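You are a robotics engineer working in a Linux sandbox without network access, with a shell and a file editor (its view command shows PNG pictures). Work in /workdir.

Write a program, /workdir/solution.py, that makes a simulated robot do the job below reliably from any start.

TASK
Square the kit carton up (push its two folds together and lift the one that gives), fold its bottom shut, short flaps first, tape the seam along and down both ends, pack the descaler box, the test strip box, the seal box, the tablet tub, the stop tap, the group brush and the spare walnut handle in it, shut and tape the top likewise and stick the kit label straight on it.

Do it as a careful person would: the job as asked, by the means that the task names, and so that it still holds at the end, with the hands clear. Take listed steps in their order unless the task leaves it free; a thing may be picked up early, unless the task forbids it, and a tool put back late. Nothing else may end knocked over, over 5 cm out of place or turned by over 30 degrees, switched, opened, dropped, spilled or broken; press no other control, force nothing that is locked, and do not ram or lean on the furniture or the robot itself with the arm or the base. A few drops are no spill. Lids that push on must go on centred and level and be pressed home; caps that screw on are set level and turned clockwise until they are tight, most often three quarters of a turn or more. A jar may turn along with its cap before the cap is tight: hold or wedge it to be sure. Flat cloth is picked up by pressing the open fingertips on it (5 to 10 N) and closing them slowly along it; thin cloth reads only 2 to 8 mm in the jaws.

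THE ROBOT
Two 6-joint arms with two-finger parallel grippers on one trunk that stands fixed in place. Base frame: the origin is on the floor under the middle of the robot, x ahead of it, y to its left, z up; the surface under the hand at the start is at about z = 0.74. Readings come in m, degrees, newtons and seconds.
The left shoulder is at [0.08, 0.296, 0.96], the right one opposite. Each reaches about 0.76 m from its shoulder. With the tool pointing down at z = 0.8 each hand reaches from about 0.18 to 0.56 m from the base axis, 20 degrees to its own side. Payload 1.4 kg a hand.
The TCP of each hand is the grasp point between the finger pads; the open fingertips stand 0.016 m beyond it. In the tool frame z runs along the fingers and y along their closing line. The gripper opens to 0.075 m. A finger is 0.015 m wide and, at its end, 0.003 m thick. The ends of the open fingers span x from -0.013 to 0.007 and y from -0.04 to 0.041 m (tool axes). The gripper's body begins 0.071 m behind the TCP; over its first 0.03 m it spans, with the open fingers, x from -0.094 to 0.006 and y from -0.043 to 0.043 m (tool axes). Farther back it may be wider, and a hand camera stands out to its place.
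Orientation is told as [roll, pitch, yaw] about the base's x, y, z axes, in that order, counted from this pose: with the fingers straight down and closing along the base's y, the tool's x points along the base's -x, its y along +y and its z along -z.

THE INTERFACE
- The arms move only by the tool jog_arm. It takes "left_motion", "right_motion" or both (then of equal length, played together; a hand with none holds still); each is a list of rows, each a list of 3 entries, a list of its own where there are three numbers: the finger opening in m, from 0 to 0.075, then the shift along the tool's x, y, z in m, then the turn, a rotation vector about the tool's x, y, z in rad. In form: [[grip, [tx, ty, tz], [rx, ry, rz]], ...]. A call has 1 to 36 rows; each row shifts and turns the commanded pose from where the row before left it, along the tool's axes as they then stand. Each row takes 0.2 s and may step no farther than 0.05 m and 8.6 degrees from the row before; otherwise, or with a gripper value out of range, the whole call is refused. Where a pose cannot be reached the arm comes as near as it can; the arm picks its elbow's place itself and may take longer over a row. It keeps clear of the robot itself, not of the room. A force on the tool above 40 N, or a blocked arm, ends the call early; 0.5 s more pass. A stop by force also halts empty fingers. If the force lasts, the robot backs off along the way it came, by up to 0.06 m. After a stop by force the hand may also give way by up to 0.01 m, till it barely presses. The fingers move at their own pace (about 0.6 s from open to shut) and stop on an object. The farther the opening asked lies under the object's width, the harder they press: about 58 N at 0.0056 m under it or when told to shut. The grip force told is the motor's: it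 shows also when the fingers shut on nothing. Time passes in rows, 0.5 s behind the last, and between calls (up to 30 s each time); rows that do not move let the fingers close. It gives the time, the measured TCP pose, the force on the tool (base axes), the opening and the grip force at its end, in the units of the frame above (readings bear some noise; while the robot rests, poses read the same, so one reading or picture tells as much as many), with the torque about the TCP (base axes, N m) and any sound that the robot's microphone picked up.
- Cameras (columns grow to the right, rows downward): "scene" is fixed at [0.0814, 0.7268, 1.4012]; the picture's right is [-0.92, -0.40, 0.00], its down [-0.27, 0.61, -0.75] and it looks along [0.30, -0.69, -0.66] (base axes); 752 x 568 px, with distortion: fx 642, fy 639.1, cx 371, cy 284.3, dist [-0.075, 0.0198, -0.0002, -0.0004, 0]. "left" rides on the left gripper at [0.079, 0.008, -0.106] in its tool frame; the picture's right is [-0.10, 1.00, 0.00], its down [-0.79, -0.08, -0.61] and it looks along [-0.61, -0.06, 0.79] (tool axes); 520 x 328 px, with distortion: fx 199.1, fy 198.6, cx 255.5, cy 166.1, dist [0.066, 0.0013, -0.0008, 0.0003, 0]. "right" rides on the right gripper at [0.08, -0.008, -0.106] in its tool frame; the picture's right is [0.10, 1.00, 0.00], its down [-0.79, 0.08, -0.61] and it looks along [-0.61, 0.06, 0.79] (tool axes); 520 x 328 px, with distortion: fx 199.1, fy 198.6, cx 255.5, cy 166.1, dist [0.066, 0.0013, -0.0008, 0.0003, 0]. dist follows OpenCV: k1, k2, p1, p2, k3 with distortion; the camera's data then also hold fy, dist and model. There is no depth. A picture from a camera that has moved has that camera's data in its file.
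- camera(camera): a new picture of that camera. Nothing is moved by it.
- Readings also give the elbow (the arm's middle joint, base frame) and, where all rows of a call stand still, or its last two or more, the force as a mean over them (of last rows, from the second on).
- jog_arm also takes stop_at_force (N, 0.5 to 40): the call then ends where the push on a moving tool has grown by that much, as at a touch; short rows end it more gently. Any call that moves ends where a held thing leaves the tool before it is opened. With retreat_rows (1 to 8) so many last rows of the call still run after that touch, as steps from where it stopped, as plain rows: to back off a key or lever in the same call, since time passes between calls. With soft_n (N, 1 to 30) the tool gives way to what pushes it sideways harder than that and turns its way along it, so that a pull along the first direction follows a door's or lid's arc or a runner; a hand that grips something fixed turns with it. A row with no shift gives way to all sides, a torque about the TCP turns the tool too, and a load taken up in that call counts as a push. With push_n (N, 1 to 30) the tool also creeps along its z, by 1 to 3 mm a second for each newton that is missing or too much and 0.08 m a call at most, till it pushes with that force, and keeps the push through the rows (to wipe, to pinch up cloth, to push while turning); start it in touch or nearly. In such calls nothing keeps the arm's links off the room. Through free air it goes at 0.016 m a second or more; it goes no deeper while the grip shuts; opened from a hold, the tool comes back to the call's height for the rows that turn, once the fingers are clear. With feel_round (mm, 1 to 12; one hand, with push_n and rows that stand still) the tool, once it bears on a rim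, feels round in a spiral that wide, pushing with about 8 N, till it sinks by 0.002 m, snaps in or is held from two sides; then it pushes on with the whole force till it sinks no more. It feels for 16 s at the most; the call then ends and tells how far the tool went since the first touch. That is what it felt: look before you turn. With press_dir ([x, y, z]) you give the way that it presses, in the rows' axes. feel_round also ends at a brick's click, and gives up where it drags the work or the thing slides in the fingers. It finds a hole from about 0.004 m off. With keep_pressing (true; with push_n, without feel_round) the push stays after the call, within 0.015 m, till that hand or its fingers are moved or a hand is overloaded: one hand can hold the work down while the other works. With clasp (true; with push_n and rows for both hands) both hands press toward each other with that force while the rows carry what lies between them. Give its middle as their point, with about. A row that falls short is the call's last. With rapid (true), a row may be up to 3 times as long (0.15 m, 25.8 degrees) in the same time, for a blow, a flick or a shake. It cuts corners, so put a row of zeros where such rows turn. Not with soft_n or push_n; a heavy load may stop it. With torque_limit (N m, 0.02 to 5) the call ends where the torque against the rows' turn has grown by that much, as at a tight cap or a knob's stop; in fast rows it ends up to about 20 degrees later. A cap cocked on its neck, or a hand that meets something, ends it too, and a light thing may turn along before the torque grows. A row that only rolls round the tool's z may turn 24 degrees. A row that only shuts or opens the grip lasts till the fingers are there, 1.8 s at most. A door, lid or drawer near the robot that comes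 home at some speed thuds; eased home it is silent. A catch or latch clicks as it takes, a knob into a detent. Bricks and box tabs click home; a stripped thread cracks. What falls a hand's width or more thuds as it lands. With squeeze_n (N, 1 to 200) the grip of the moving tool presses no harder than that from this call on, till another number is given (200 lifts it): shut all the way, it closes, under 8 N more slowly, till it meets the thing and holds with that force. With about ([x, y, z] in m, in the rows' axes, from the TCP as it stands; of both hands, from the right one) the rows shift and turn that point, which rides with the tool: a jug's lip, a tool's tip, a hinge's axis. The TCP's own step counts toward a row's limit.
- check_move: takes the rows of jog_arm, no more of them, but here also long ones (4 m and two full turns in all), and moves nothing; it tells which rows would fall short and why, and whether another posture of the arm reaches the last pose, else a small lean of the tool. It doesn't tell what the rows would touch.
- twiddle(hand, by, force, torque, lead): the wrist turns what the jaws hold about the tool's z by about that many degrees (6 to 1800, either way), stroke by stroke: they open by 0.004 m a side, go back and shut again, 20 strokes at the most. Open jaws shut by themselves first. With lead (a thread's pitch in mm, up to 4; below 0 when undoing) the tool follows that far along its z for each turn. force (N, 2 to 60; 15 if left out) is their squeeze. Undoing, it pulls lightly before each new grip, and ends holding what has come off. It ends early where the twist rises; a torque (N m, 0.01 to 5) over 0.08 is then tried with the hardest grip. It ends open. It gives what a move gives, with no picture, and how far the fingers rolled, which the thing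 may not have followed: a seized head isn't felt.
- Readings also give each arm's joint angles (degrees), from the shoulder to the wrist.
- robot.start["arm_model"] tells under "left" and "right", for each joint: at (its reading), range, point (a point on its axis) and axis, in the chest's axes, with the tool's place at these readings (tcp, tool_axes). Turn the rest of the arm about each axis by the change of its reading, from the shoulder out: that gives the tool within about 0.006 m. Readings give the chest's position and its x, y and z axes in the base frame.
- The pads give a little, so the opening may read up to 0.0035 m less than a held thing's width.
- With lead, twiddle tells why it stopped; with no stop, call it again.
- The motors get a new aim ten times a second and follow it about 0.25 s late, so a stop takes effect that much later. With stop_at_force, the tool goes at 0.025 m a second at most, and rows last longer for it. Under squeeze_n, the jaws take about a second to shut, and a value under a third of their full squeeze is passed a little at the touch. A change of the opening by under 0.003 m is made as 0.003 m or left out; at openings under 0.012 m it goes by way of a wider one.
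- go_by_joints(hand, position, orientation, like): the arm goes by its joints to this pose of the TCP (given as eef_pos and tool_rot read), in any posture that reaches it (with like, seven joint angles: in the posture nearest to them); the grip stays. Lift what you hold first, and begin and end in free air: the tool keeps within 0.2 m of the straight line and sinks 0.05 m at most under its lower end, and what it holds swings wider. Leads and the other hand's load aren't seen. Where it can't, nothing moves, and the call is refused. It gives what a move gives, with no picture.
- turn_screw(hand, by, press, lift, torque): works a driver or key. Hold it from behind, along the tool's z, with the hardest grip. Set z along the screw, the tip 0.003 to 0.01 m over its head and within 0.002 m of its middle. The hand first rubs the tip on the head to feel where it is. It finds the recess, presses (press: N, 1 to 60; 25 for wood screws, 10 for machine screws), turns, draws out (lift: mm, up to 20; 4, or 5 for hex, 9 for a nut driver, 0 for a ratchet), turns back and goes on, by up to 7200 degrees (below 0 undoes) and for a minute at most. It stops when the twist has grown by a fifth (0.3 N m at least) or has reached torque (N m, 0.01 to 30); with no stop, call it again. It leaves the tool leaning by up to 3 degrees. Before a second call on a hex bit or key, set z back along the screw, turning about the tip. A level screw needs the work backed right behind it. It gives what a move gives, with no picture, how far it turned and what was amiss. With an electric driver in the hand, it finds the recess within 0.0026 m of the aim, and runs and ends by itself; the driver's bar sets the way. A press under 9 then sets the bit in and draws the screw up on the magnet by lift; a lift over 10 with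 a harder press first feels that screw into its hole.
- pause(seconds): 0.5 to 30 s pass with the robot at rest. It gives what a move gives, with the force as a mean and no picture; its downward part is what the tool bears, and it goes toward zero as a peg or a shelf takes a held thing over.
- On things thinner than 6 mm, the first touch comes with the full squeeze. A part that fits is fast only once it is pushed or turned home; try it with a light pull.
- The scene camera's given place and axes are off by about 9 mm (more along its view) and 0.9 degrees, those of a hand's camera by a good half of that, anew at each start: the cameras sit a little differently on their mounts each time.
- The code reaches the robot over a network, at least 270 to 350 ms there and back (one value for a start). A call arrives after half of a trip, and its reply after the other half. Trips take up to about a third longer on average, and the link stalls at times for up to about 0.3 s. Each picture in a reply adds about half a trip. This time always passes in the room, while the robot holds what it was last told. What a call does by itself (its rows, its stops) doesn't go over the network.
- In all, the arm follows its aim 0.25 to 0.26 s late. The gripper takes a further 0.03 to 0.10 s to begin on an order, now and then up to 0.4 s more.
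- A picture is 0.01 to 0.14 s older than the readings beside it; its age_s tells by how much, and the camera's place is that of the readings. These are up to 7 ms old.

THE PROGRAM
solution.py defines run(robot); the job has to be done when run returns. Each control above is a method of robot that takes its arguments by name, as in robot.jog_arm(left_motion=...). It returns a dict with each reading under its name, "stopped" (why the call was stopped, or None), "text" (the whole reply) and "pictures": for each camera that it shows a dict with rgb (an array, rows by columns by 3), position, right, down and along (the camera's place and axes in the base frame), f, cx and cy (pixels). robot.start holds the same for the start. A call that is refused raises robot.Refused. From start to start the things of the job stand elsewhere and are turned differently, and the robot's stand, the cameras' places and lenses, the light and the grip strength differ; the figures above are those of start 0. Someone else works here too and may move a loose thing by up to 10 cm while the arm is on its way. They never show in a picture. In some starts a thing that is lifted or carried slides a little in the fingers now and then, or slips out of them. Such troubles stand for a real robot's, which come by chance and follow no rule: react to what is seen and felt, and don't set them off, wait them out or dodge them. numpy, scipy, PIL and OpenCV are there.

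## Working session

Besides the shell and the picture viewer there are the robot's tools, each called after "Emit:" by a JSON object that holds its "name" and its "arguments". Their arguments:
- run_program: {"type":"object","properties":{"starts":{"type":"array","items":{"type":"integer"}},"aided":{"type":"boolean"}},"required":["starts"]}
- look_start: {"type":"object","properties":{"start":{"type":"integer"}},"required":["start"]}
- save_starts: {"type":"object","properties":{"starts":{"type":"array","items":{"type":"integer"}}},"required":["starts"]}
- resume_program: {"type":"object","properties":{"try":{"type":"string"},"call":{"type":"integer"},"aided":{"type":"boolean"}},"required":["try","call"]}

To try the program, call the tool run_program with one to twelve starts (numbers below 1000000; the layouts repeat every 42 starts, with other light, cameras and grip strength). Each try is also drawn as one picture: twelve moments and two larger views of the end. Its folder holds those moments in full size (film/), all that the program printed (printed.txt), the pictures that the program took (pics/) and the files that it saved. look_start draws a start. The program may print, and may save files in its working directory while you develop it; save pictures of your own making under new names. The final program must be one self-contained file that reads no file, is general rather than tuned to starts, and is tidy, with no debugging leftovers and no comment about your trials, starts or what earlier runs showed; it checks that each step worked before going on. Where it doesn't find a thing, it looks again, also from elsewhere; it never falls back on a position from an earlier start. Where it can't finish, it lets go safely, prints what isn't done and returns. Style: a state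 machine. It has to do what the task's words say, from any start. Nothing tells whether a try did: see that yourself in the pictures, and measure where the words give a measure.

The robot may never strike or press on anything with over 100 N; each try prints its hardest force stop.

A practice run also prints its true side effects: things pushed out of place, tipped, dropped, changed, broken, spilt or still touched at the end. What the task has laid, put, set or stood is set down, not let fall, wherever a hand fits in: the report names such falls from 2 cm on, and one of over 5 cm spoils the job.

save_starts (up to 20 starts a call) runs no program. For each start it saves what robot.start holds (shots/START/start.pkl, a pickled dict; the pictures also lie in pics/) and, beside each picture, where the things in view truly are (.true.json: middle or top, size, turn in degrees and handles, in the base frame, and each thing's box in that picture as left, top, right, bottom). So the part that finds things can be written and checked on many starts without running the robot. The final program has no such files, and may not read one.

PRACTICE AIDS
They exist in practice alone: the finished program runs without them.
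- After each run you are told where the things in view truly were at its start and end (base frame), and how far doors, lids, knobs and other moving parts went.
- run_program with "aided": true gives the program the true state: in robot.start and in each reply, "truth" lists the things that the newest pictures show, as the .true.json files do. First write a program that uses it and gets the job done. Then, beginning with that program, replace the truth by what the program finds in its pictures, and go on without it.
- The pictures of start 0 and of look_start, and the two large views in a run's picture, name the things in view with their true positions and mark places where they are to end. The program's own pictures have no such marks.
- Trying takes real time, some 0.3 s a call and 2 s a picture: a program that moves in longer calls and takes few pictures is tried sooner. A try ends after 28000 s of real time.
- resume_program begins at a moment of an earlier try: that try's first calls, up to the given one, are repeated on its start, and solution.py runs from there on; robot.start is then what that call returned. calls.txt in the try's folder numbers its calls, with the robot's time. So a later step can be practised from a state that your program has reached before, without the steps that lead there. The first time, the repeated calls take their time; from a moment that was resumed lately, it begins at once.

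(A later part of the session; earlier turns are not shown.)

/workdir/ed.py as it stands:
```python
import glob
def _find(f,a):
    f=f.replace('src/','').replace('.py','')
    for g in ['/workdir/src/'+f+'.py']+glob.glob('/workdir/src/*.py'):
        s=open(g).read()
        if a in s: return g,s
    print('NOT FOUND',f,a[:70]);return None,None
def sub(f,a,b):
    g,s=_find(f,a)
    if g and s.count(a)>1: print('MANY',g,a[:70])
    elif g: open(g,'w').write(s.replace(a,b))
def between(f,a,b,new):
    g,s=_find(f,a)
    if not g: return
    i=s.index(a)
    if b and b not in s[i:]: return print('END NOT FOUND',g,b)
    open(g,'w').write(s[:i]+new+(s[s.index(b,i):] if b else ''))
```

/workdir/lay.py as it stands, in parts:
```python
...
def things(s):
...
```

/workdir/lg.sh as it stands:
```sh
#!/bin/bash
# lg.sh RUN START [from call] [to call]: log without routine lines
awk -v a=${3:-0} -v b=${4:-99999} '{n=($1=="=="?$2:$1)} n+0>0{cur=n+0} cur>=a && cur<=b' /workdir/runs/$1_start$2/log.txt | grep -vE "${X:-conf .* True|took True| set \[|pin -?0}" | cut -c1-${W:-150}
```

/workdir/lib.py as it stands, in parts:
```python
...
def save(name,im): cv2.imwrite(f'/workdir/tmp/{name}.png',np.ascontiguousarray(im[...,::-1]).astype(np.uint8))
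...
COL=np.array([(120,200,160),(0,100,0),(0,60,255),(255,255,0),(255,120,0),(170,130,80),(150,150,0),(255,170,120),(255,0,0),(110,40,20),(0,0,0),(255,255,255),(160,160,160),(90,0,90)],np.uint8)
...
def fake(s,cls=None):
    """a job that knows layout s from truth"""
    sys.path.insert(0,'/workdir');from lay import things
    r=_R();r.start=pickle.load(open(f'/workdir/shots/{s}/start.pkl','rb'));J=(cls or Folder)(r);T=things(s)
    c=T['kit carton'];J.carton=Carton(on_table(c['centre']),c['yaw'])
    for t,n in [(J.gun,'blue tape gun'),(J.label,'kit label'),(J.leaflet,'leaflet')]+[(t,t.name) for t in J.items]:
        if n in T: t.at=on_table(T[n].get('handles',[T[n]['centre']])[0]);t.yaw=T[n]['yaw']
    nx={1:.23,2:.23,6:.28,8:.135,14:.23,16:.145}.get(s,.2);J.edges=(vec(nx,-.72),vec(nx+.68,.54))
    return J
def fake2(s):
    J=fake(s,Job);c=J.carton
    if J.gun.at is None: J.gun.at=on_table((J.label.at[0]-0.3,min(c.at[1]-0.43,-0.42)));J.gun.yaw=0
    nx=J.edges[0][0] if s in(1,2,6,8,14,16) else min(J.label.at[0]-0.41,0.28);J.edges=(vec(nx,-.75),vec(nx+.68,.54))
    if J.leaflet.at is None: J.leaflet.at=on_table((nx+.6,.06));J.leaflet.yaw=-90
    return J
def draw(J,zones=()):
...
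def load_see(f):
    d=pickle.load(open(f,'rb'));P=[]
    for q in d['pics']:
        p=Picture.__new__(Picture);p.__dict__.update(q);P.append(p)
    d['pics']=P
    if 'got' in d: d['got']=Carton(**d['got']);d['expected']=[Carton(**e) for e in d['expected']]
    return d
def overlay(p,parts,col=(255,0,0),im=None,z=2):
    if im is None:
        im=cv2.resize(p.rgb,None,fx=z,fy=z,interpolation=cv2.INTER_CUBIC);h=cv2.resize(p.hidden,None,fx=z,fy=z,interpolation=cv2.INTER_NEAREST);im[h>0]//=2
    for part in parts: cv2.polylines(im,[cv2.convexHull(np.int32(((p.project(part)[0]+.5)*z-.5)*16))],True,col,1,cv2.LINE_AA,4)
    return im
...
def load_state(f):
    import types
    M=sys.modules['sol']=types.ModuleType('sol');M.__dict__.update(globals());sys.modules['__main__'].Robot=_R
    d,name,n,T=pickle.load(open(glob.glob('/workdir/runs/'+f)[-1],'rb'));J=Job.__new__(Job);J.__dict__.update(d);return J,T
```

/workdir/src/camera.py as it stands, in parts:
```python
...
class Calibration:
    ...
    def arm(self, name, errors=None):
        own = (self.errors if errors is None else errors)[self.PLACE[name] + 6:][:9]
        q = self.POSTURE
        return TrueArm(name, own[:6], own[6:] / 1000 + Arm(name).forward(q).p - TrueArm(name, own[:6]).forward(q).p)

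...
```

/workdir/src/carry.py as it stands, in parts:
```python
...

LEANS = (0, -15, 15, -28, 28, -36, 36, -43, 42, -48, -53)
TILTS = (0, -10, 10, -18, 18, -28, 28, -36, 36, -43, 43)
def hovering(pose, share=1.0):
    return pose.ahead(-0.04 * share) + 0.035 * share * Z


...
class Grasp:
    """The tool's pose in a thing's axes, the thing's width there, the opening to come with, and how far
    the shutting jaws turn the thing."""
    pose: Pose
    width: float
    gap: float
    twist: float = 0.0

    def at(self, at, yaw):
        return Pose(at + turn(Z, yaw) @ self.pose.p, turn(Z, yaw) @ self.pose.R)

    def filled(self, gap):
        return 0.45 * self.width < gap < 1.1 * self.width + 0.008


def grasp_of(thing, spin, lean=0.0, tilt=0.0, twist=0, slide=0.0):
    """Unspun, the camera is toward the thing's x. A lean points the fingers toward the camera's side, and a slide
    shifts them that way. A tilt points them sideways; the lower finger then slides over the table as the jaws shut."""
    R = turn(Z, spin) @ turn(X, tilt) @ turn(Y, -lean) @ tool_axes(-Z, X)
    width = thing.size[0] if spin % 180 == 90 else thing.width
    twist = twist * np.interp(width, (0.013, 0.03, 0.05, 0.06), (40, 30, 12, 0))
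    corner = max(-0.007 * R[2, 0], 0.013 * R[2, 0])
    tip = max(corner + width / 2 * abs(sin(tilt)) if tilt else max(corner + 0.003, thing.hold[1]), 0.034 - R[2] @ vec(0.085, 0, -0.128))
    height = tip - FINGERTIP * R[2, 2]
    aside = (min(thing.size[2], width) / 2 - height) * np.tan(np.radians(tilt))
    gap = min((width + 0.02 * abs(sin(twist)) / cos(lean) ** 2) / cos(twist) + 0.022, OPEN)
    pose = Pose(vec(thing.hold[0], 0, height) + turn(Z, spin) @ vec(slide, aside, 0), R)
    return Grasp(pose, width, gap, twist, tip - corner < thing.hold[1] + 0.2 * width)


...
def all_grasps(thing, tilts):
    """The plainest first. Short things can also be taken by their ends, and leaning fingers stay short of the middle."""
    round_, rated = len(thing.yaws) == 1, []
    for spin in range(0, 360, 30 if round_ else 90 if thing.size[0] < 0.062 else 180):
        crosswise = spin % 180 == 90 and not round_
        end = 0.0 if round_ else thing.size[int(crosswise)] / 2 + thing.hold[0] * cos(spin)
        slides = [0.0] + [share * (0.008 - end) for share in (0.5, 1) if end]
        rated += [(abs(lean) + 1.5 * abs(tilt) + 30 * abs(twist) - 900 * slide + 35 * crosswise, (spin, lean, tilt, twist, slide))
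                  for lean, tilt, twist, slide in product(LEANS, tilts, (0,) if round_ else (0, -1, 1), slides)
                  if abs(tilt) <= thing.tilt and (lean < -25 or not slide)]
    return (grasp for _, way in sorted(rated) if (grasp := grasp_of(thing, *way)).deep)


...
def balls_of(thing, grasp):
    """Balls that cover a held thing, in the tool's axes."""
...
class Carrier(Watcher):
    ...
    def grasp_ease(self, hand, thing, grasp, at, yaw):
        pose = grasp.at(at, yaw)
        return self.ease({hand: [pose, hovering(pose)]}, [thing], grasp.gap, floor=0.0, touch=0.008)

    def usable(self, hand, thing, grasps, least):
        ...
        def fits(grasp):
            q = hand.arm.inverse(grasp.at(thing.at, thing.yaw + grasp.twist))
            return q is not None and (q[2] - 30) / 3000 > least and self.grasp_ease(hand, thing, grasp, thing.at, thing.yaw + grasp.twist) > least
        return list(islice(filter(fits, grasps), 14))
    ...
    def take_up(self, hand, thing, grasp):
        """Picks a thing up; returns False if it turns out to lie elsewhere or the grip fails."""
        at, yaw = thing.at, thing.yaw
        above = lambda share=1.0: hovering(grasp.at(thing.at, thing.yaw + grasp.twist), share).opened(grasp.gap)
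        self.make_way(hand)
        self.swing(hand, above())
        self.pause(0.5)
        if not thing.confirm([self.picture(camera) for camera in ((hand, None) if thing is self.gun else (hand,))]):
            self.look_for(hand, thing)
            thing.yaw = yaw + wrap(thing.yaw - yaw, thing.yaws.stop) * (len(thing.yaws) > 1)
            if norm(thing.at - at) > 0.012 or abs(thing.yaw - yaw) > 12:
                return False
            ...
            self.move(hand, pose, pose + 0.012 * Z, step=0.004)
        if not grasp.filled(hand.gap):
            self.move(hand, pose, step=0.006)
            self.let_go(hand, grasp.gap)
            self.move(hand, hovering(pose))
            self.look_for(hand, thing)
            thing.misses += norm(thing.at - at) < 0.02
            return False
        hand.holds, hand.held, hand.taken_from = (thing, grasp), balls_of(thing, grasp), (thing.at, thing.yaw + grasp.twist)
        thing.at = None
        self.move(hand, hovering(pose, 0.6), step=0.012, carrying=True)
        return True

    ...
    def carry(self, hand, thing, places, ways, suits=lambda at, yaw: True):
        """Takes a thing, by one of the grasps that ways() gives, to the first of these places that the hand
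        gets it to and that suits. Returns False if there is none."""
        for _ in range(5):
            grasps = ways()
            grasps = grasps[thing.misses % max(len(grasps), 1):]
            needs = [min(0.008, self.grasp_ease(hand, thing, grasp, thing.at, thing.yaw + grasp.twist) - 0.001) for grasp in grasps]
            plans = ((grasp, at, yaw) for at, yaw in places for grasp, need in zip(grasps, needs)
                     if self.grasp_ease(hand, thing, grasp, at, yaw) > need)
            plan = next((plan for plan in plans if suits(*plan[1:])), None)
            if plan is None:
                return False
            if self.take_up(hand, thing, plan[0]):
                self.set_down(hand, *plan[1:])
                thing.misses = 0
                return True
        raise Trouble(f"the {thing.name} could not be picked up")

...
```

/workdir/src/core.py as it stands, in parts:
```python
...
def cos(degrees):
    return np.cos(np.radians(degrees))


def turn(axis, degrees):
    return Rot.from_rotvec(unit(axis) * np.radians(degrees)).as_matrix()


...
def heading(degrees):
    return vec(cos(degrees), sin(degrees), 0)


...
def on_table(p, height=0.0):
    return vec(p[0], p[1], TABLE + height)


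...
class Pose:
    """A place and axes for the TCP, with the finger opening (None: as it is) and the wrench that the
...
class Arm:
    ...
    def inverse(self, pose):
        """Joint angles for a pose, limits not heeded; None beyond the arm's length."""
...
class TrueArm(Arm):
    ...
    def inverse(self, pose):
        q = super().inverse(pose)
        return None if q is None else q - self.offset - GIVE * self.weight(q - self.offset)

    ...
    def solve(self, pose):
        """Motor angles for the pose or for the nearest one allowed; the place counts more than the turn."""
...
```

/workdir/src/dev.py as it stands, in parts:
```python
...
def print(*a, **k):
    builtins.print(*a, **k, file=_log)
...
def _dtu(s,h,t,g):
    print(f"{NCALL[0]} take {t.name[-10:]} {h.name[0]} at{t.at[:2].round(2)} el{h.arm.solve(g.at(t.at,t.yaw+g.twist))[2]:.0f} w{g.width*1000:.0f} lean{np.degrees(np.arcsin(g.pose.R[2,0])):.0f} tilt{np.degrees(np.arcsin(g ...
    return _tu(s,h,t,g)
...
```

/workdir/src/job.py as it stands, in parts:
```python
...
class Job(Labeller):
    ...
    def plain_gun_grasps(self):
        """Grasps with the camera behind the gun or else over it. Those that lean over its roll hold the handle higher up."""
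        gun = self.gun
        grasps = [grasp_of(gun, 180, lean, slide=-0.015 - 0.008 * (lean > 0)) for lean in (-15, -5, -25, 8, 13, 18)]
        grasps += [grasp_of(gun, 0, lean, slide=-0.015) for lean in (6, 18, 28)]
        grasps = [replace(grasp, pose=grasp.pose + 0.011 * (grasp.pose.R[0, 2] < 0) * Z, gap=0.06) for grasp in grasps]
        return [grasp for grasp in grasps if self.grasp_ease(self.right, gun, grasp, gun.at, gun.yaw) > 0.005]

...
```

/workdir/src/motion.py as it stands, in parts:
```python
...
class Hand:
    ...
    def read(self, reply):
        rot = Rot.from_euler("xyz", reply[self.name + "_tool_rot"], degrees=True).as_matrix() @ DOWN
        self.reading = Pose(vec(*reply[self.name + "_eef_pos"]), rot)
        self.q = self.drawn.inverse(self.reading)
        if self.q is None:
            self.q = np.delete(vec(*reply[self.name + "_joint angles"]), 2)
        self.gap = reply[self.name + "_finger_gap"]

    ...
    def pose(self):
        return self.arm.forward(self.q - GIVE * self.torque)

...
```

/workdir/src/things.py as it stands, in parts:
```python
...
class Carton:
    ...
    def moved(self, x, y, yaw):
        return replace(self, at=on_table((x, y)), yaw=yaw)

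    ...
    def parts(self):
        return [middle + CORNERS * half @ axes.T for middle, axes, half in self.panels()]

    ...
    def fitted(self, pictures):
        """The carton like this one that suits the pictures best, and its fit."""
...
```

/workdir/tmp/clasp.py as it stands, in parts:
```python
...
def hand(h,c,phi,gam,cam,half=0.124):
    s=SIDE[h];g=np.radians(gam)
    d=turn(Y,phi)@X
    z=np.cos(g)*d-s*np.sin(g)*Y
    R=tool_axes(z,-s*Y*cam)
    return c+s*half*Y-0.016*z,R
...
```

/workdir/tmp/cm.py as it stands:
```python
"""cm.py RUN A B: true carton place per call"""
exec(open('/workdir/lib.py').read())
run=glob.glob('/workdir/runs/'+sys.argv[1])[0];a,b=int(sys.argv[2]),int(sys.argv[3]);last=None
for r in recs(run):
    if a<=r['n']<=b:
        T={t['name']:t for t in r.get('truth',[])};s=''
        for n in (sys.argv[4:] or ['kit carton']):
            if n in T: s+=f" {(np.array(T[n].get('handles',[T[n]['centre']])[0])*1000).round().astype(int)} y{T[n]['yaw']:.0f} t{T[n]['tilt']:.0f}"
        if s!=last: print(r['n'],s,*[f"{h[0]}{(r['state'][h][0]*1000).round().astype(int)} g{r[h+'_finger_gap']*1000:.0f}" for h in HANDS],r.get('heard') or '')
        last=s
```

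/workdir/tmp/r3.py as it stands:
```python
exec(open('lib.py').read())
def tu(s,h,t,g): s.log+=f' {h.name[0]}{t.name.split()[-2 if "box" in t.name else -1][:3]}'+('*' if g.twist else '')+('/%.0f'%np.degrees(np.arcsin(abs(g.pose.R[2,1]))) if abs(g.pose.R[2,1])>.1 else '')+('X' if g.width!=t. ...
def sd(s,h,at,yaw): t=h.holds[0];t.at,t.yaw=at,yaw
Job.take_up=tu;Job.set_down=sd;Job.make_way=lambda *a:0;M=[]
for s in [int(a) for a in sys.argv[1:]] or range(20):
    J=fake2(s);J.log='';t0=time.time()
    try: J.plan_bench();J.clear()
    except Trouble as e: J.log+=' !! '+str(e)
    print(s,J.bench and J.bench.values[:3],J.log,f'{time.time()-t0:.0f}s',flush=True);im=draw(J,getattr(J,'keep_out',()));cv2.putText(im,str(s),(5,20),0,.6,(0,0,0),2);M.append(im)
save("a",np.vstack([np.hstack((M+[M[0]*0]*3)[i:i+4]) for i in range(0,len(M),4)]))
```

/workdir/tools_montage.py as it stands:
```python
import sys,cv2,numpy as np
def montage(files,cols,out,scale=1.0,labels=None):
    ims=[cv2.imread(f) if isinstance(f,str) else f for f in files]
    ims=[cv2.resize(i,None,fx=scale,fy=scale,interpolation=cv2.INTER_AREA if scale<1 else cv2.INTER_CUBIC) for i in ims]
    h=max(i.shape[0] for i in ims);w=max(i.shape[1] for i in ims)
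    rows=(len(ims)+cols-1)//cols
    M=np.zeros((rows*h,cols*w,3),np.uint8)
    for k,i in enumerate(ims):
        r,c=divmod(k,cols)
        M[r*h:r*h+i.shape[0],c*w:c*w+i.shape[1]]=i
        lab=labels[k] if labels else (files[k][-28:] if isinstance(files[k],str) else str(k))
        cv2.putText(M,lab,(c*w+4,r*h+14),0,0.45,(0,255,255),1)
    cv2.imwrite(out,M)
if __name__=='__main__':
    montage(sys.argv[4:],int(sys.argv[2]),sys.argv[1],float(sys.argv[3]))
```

```bash
cd /workdir && python3 - <<'E'
from ed import *
sub('carry','''        end = 0.0 if round_ else thing.size[int(crosswise)] / 2 + thing.hold[0] * cos(spin)
        slides = [0.0] + [share * (0.008 - end) for share in (0.5, 1) if end]
        rated += [(abs(lean) + 1.5 * abs(tilt) + 30 * abs(twist) - 900 * slide + 35 * crosswise, (spin, lean, tilt, twist, slide))
                  for lean, tilt, twist, slide in product(LEANS, tilts, (0,) if round_ else (0, -1, 1), slides)
''','''        most = max(thing.size[int(crosswise)] / 2 - thing.hold[0] * cos(spin) - 0.018, 0.008)
        rated += [(abs(lean) + 1.5 * abs(tilt) + 30 * abs(twist) + 700 * slide + 35 * crosswise, (spin, lean, tilt, twist, slide))
                  for lean, tilt, twist, slide in product(LEANS, tilts, (0,) if round_ else (0, -1, 1), (0, most / 2, most))
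''')
between('carry','''    """The tool's pose in a thing's axes''','def grasp_of(','''    """The tool's pose in a thing's axes, the thing's width there, the opening to come with, how far
    the shutting jaws turn the thing, and whether the fingers come down far enough beside it."""
    pose: Pose
    width: float
    gap: float
    twist: float = 0.0
    deep: bool = True

    def at(self, at, yaw):
        return Pose(at + turn(Z, yaw) @ self.pose.p, turn(Z, yaw) @ self.pose.R)

    def seat(self, thing):
        """A thing's place and turn once the jaws have shut on it."""
        return thing.at + (turn(Z, thing.yaw) - turn(Z, thing.yaw + self.twist)) @ self.pose.p, thing.yaw + self.twist

    def filled(self, gap):
        return 0.45 * self.width < gap < 1.1 * self.width + 0.011


''')
sub('carry','q = hand.arm.inverse(grasp.at(thing.at, thing.yaw + grasp.twist))','q = hand.arm.inverse(grasp.at(*grasp.seat(thing)))')
sub('carry','self.grasp_ease(hand, thing, grasp, thing.at, thing.yaw + grasp.twist) > least','self.grasp_ease(hand, thing, grasp, *grasp.seat(thing)) > least')
sub('carry','hovering(grasp.at(thing.at, thing.yaw + grasp.twist), share)','hovering(grasp.at(*grasp.seat(thing)), share)')
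sub('carry','balls_of(thing, grasp), (thing.at, thing.yaw + grasp.twist)','balls_of(thing, grasp), grasp.seat(thing)')
sub('carry','self.grasp_ease(hand, thing, grasp, thing.at, thing.yaw + grasp.twist) - 0.001','self.grasp_ease(hand, thing, grasp, *grasp.seat(thing)) - 0.001')
sub('job','slide=-0.015 - 0.008 * (lean > 0))','slide=0.015 + 0.008 * (lean > 0))')
sub('carry','LEANS = (0, -15, 15, -28, 28, -36, 36, -43, 42, -48, -53)','LEANS = (0, -15, 15, -28, 28, -36, 36, -43, 42, -47, -51)')
sub('dev','h.arm.solve(g.at(t.at,t.yaw+g.twist))','h.arm.solve(g.at(*g.seat(t)))')
E
sed -i 's/g.at(t.at,t.yaw+g.twist)/g.at(*g.seat(t))/' tmp/r3.py
cat > tmp/f5.py <<'E'
exec(open('/workdir/lib.py').read())
J=fake2(13);keep=J.items;h=J.left;J.leaflet.at=None;J.carton=J.carton.moved(.4,-.3,-90)
for t in keep:
    for o in keep: o.at=None
    G=[g for g in all_grasps(t,TILTS) if abs(g.pose.R[2,2])<0.9]
    row=''
    for rel in (0,20,40,60,75,90,120,150,180):
        best=0,None
        for d in np.arange(0.75,0.57,-0.01):
            t.at=on_table(h.arm.base+d*heading(-10));t.yaw=-10+rel
            g=next((g for g in G if (q:=h.arm.inverse(g.at(*g.seat(t)))) is not None and q[2]>39 and J.grasp_ease(h,t,g,*g.seat(t))>.003),None)
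            if g: best=d,g;break
        R=best[1].pose.R
        row+=f' | {best[0]:.2f} {np.degrees(np.arccos(-R[2,2])):.0f}/{np.degrees(np.arcsin(R[2,1])):.0f}/{best[1].twist:.0f}'
    print(t.name[-10:],len(G),row,flush=True)
E
time python3 tmp/f5.py
```

```text
scaler box 792  | 0.72 53/18/-14 | 0.73 56/-28/0 | 0.73 56/-28/-14 | 0.71 56/-28/-14 | 0.68 53/-28/-14 | 0.65 31/28/-14 | 0.71 56/28/14 | 0.73 56/28/0 | 0.72 53/18/-14
 strip box 450  | 0.70 50/18/-26 | 0.70 50/-18/0 | 0.69 50/-18/0 | 0.69 50/-18/-26 | 0.67 50/-18/-26 | 0.64 40/18/-26 | 0.69 50/18/26 | 0.69 50/18/0 | 0.70 50/18/-26
seal box 1080  | 0.70 53/18/-12 | 0.70 53/-18/0 | 0.70 53/-18/-12 | 0.70 53/18/0 | 0.70 53/18/0 | 0.69 51/0/0 | 0.70 53/-18/0 | 0.70 53/18/0 | 0.70 53/18/-12
tablet tub 216  | 0.69 51/0/0 | 0.68 51/0/0 | 0.68 51/0/0 | 0.69 51/0/0 | 0.68 51/0/0 | 0.69 51/0/0 | 0.69 51/0/0 | 0.69 51/0/0 | 0.69 51/0/0
stop tap 990  | 0.68 50/18/-35 | 0.68 48/-10/0 | 0.69 53/18/10 | 0.70 53/18/10 | 0.70 53/18/0 | 0.69 51/0/0 | 0.70 53/-18/-10 | 0.68 50/18/0 | 0.68 50/18/-35
roup brush 630  | 0.73 50/28/-40 | 0.72 50/-18/0 | 0.72 50/-28/0 | 0.70 50/-18/-40 | 0.70 50/-28/-40 | 0.69 50/-28/-40 | 0.70 50/18/40 | 0.72 50/18/0 | 0.73 50/28/-40
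nut handle 1062  | 0.74 57/36/-30 | 0.75 58/-43/30 | 0.74 57/-36/0 | 0.73 54/-43/0 | 0.73 58/-43/-30 | 0.72 58/43/30 | 0.73 54/43/0 | 0.74 57/36/0 | 0.74 57/36/-30
real	0m17.620s
user	0m17.077s
sys	0m0.126s
```

```bash
cd /workdir && (python3 tmp/r3.py 0 1 2 3 4 5 6 7 8 9 > tmp/o1.txt & python3 tmp/r3.py 10 11 12 13 14 15 16 17 18 19 > tmp/o2.txt; wait; cat tmp/o1.txt tmp/o2.txt | sed -E 's/\[[^]]*\]//')
```

```text
0   rgun ltub lbru lstr ldes ltapX lsea lhan 15s
1   rgun ltap lstr ltub lsea lbru* rhan lhan ldes*e45 17s
2   rgun ltub lseaX ltap lstr ldes rhan*e39 lhan 16s
3   rgun ltub ltap* lstr lsea ldes lbru lhan* 16s
4   rgun lstr lbru lseaX ldes rtapXe40 ltap 11s
5   rgun lstr ltub lbru ldes ltap* lsea rhan* lhan 15s
6   rgun ltub lstr lsea ltapX rhan/28 lhan 11s
7   rgun lbru lstr lseaX ltub ldes ltap lhan 16s
8   rgun lstr ldes lsea ltub ltap lbru lhan* 14s
9   rgun ltub lsea lstr ltapX ldes lhan rbru* lbru 14s
10   rgun lstr lbru ltap ldes lsea rhane48 lhan 16s
11   rgun ldes lstr ltapX lbru lsea lhan*e43 11s
12   rgun lstr* ldes ltap lbru ltub lsea lhan* 12s
13   rgun ldes ltub lstr* ltapX lseaX lhan 11s
14   rgun ltub lstr lsea lbru rhan lhan ldes*e41 16s
15   rgun lsea ltap ldes lstr lbru* rhan* lhan 12s
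16   rgun lbru lstr lsea ldes ltap ltub rhan lhan 14s
17   rgun ltub lstr ltap* ldes lseaX rbru lbru rhan lhan 17s
18   rgun lstr ltap ldes lsea lhan 13s
19   rgun lstr lbru lsea ldes ltub lhan*/28 15s
```

```bash
cd /workdir && W=170 ./lg.sh 087 16 495 820 | grep -v '^!!'; W=170 X="pin -?0" ./lg.sh 087 16 1276 1384 | grep -v '^!!'
```

```text
500 869s press_long  y-31 t90 th=90 bb=46 fb=46 lb=88 rb=88 
== 500 869s check_flaps
506 SEE q0.94 n3 437 3 y-31 s90 f51/47 err [-1  3  1] max 4 y-31 t90 th=90 bb=46 fb=46 lb=88 rb=88 
== 506 877s take_gun
506 take tape gun r at[ 0.36 -0.62] el83 w22 lean6 tilt0
515 896s shut | r [ 0.384 -0.601  0.761] off[-1  0 -3] 0d g22  y-31 t90 th=90 bb=46 lb=88 
== 517 900s tape_seam
== 582 993s lay_gun
== 590 1014s check_flaps
596 SEE q0.90 n3 437 3 y-31 s90 f90/2 err [-1  3  1] max 4 y-31 t90 th=90 bb=90 fb=90 lb=90 rb=90 
== 596 1024s take_gun
596 take tape gun r at[ 0.36 -0.62] el83 w22 lean6 tilt0
610 1049s shut | r [ 0.389 -0.596  0.762] off[-1  1 -2] 0d g22  y-31 t90 th=90 lb=90 
== 612 1052s tape_seam
== 677 1145s lay_gun
== 685 1165s check_flaps
691 SEE q0.89 n3 437 4 y-31 s90 f90/2 err [-1  4  1] max 5 y-31 t90 th=90 bb=90 fb=90 lb=90 rb=90 
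== 691 1176s take_gun
691 take tape gun r at[ 0.36 -0.62] el83 w22 lean6 tilt0
700 1196s shut | r [ 0.392 -0.598  0.764] off[-1 -1  0] 0d g22  y-31 t90 th=90 lb=90 
== 702 1199s tape_seam
== 768 1293s lay_gun
== 776 1314s check_flaps
782 SEE q0.89 n3 437 3 y-31 s90 f90/2 err [-1  3  1] max 4 y-31 t90 th=90 bb=90 fb=90 lb=90 rb=90 
== 782 1324s take_gun
782 take tape gun r at[ 0.36 -0.62] el83 w22 lean6 tilt0
797 1350s shut | r [ 0.394 -0.595  0.767] off[-1  0  3] 0d g22  y-31 t90 th=90 lb=90 
== 799 1354s tape_seam
Trouble in tape_seam: the move was stopped: stopped in row 4 (right hand): the held thing left the tool; the commanded pose is now the measured one
== 800 1356s recover
806 spot tape gun True q0.71 v1.0 -1,2,1
812 SEE q0.93 n3 437 3 y-30 s90 f90/90 err [-1  3  1] max 3 y-31 t90 th=90 bb=90 fb=90 lb=90 
== 812 1371s check_flaps
818 SEE q0.94 n3 438 3 y-31 s90 f90/90 err [0 3 1] max 4 y-31 t90 th=90 bb=90 fb=90 lb=90 rb=90 
== 818 1377s face_carton
== 1280 2192s lay_gun
Trouble in lay_gun: the move was stopped: stopped in row 5 (right hand): the held thing left the tool; the commanded pose is now the measured one
== 1283 2205s recover
1290 spot tape gun True q0.68 v1.0 0,3,0
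1296 SEE q0.93 n3 452 -2 y-32 s90 f90/90 err [-1  1  1] max 3 y-32 t90 th=90 bt=90 ft=90 lt=90 rt=90 
== 1296 2223s check_flaps
1302 SEE q0.93 n3 452 -2 y-32 s90 f90/90 err [-1  1  1] max 3 y-32 t90 th=90 bt=90 ft=90 lt=90 rt=90 
== 1302 2228s face_carton
1314 2250s slide rip snap rip snap y-88 t90 th=90 bt=90 ft=90 lt=90 rt=90 
1320 SEE q0.91 n3 425 -15 y-88 s90 f90/90 err [-1  0  1] max 2 y-88 t90 th=90 bt=90 ft=90 lt=90 rt=90 
== 1320 2257s face_carton
== 1320 2257s check_tape
1327 tape True ['TTTTTTTTTTTTTTTTTTTTTTT', 'TTTT', 'TTTT'] y-88 t90 th=90 bt=90 ft=90 lt=90 rt=90 
== 1327 2267s take_label
1332 spot label True q0.93 v2.0 -4,-1,-0
1336 conf label True q0.95 v1.8 -4,-1,0
1342 2291s shut | r [ 0.484 -0.232  0.841] off[ 9  1 15] 3d g0  y-88 t90 th=90 bt=90 ft=90 lt=90 
1344 peel_label 220 33 58 -91.0 [0.859, 0.949] y-88 t90 th=
== 1344 2297s stick_label
1353 lay_label -3 -43 -1 1.0 [0.844, 0.846] y-88 t90 th=
== 1353 2318s rub_label
1359 SEE q0.93 n3 425 -15 y-88 s90 f90/90 err [-1  0  1] max 2 y-88 t90 th=90 bt=90 ft=90 lt=90 rt=90 
1359 label seen ('-4 -46', np.float64(-0.5))
1370 wipe_label -3 -43 -1 1.0 [0.845, 0.845] y-88 t90 th=
1376 SEE q0.93 n3 425 -15 y-88 s90 f90/90 err [-1  0  1] max 2 y-88 t90 th=90 bt=90 ft=90 lt=90 rt=90 
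1376 label seen ('-3 -46', np.float64(-1.0))
== 1376 2372s return_gun
Trouble in return_gun: no way to put the tape gun back
== 1376 2372s recover
1384 SEE q0.93 n3 425 -15 y-88 s90 f90/90 err [-1  0  1] max 2 y-88 t90 th=90 bt=90 ft=90 lt=90 rt=90 
== 1384 2379s return_gun
Trouble in return_gun: no way to put the tape gun back
== 1384 2379s recover
```

```bash
cd /workdir && cat > tmp/v2.py <<'E'
exec(open('/workdir/lib.py').read())
d=load_see('runs/087_start16/see_596.pkl');P=d['pics']
for e in d['expected']:
    c,f=e.fitted(P);print(e.folds,c.folds,f.support,f.agreement,f.views)
ims=[]
for p in P:
    a=overlay(p,d['got'].parts(),z=1);b=COL[p.labels]
    if p.name=='scene': a,b=[cv2.resize(x,(520,393),interpolation=cv2.INTER_NEAREST)[:328] for x in (a,b)]
    ims.append(np.vstack([a,b]))
save('e',np.hstack(ims))
E
python3 tmp/v2.py
```

```text
(90.0, 90.0, 90.0, 90.0) (np.float64(90.0), 90.0, np.float64(90.0), 90.0) 43041.238681863586 0.9309484871119847 2.1987042629350113
(np.float64(50.8), 90.0, np.float64(47.0), 90.0) (90.0, 90.0, np.float64(2.0), 90.0) 45646.94892495933 0.9045519880876464 2.080853451383417
```

View /workdir/tmp/e.png

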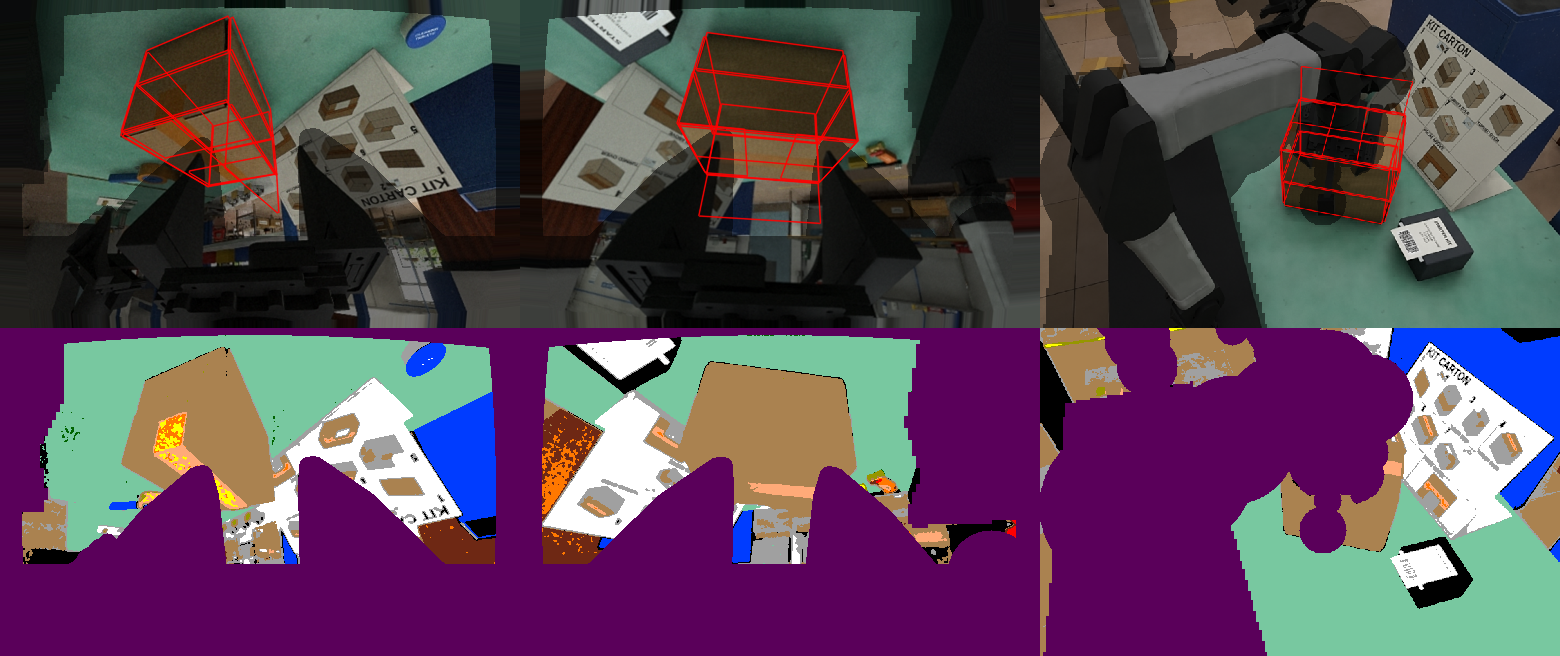

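```bash
cd /workdir && cat > tmp/v3.py <<'E'
exec(open('/workdir/lib.py').read())
J,T=load_state('087_start16/state_1376_return*');g=J.gun
print(g.at,g.yaw,J.gun_home,T['blue tape gun'])
G=[grasp_of(g,180,l,slide=0.015+0.008*(l>0)) for l in (-15,-5,-25,8,13,18)]+[grasp_of(g,0,l,slide=-.015) for l in (6,18,28)]
G=[replace(x,pose=x.pose+0.011*(x.pose.R[0,2]<0)*Z,gap=.06) for x in G]
for x in G: print(x.pose.R[:,2].round(2),x.pose.R[0,0].round(1),[(round(J.grasp_ease(J.right,g,x,*pl),3),J.right.arm.inverse(x.at(*pl)).round()) for pl in ((g.at,g.yaw),J.gun_home)])
save('e',cv2.resize(draw(J),None,fx=2,fy=2))
E
python3 tmp/v3.py; python3 tmp/cm.py 087_start16 1276 1292 'blue tape gun'; for s in $(seq 0 19); do python3 - <<E
import sys;sys.path.insert(0,'/workdir')
from lay import things
t=things($s).get('blue tape gun');print($s,t and (t['handles'][0][:2],t['yaw']),end='; ')
E
done
```

```text
[ 0.447 -0.655  0.74 ] 52.328990228013026 (array([ 0.226, -0.4  ,  0.74 ]), np.float64(-3.061889250814344)) {'name': 'blue tape gun', 'centre': [0.491, -0.574, 0.769], 'size': [0.307, 0.125, 0.058], 'yaw': 52.0, 'tilt': 0, 'foot_top_z': [0.74, 0.798], 'handles': [[0.447, -0.658, 0.769]]}
[ 0.26 -0.   -0.97] -1.0 [(-0.125, array([-40.,  77.,  28.,  76.,  74., -91.])), (np.float64(-0.02), array([-28.,  11., 151.,   5.,  83., -23.]))]
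[ 0.09 -0.   -1.  ] -1.0 [(-0.125, array([-37.,  76.,  30.,  74.,  85., -88.])), (np.float64(-0.027), array([-25.,  18., 141.,  17.,  88., -21.]))]
[ 0.42 -0.   -0.91] -0.9 [(-0.125, array([-43.,  83.,  18.,  83.,  64., -95.])), (np.float64(-0.015), array([-32.,   7., 159.,  -8.,  78., -25.]))]
[-0.14  0.   -0.99] -1.0 [(-0.125, array([-33.,  78.,  26.,  76.,  98., -85.])), (np.float64(-0.008), array([-23.,  24., 131.,  34.,  92., -19.]))]
[-0.22  0.   -0.97] -1.0 [(-0.125, array([-32.,  81.,  23.,  78., 103., -83.])), (np.float64(0.004), array([-22.,  28., 126.,  39.,  94., -17.]))]
1276  [209 156 988] y-33 t90 l[468  65 868] g29 r[232 145 967] g22 rip
1277  [ 229  143 1007] y-33 t91 l[468  65 868] g29 r[249 133 983] g22 snap
1278  [ 229  143 1007] y-33 t90 l[469  65 868] g29 r[249 133 982] g22 rip
1279  [ 193  162 1001] y-31 t91 l[468  64 867] g29 r[212 152 976] g22 snap
1280  [ 193  163 1001] y-31 t91 l[484  89 918] g30 r[212 152 977] g22 
1282  [ 495 -571  856] y62 t21 l[268 419 990] g30 r[ 508 -541  853] g22 
1283  [ 447 -658  770] y52 t1 l[268 419 990] g30 r[ 392 -597  821] g0 
1284  [ 447 -658  769] y52 t0 l[267 418 989] g50 r[ 393 -597  822] g0 
1292  l[ 308  155 1022] g74 r[ 352 -220 1038] g75 
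0 None; 1 ([0.353, -0.422], 11.0); 2 ([0.411, -0.458], -9.0); 3 None; 4 None; 5 None; 6 ([0.401, -0.417], 2.0); 7 None; 8 ([0.25, -0.467], 2.0); 9 None; 10 None; 11 None; 12 None; 13 None; 14 ([0.35, -0.467], 2.0); 15 None; 16 ([0.227, -0.401], -3.0); 17 None; 18 None; 19 None; Traceback (most recent call last):
  File "/workdir/tmp/v3.py", line 6, in <module>
    for x in G: print(x.pose.R[:,2].round(2),x.pose.R[0,0].round(1),[(round(J.grasp_ease(J.right,g,x,*pl),3),J.right.arm.inverse(x.at(*pl)).round()) for pl in ((g.at,g.yaw),J.gun_home)])
                                                                                                             ^^^^^^^^^^^^^^^^^^^^^^^^^^^^^^^^^^^^
AttributeError: 'NoneType' object has no attribute 'round'
```

```bash
cd /workdir && grep -hE " tape (True|False)" runs/087_start{12,13,16,19}/log.txt; ls runs/087_start{12,19}/end_*; python3 tools_montage.py tmp/e.png 1 1.5 runs/087_start12/end_1046.png runs/087_start19/end_941.png 2>&1 | tail -1
```

```text
609 tape True ['TTTTTTTTTTTTTTTTTTTTTTT', 'TTTT', 'TTTT'] y-81 t90 th=90 bb=90 fb=90 lb=90 rb=90 
1046 tape False ['TTTTTTTTTTTTTTTTTTTTTTT', '....', 'TTTT'] y-87 t90 th=89 bt=90 ft=90 lt=90 rt=90 
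1181 tape True ['TTTTTTTTTTTTTTTTTTTTTTT', 'TTTT', 'TTTT'] y-88 t90 th=89 bt=90 ft=90 lt=90 rt=90 
509 tape True ['TTTTTTTTTTTTTTTTTTTTTTT', 'TTTT', 'TTTT'] y-81 t90 th=89 bb=90 fb=90 lb=90 rb=90 
1292 tape True ['TTTTTTTTTTTTTTTTTTTTTTT', 'TTTT', 'TTTT'] y-85 t90 th=89 bt=90 ft=90 lt=90 rt=90 
852 tape True ['TTTTTTTTTTTTTTTTTTTTTTT', 'TTTT', 'TTTT'] y-88 t90 th=90 bb=90 fb=90 lb=90 rb=90 
1327 tape True ['TTTTTTTTTTTTTTTTTTTTTTT', 'TTTT', 'TTTT'] y-88 t90 th=90 bt=90 ft=90 lt=90 rt=90 
519 tape True ['TTTTTTTTTTTTTTTTTTTTTTT', 'TTTT', 'TTTT'] y-88 t90 th=89 bb=90 fb=90 lb=90 rb=90 
941 tape False ['TTTTTTTTTTTTTTTTTTTTTTT', '....', 'TTTT'] y-92 t90 th=89 bt=90 ft=90 lt=91 rt=91 
1077 tape True ['TTTTTTTTTTTTTTTTTTTTTTT', 'TTTT', 'TTTT'] y-92 t90 th=89 bt=90 ft=90 lt=90 rt=90 
runs/087_start12/end_1046.png
runs/087_start12/end_1181.png
runs/087_start12/end_609.png
runs/087_start19/end_1077.png
runs/087_start19/end_519.png
runs/087_start19/end_941.png
```

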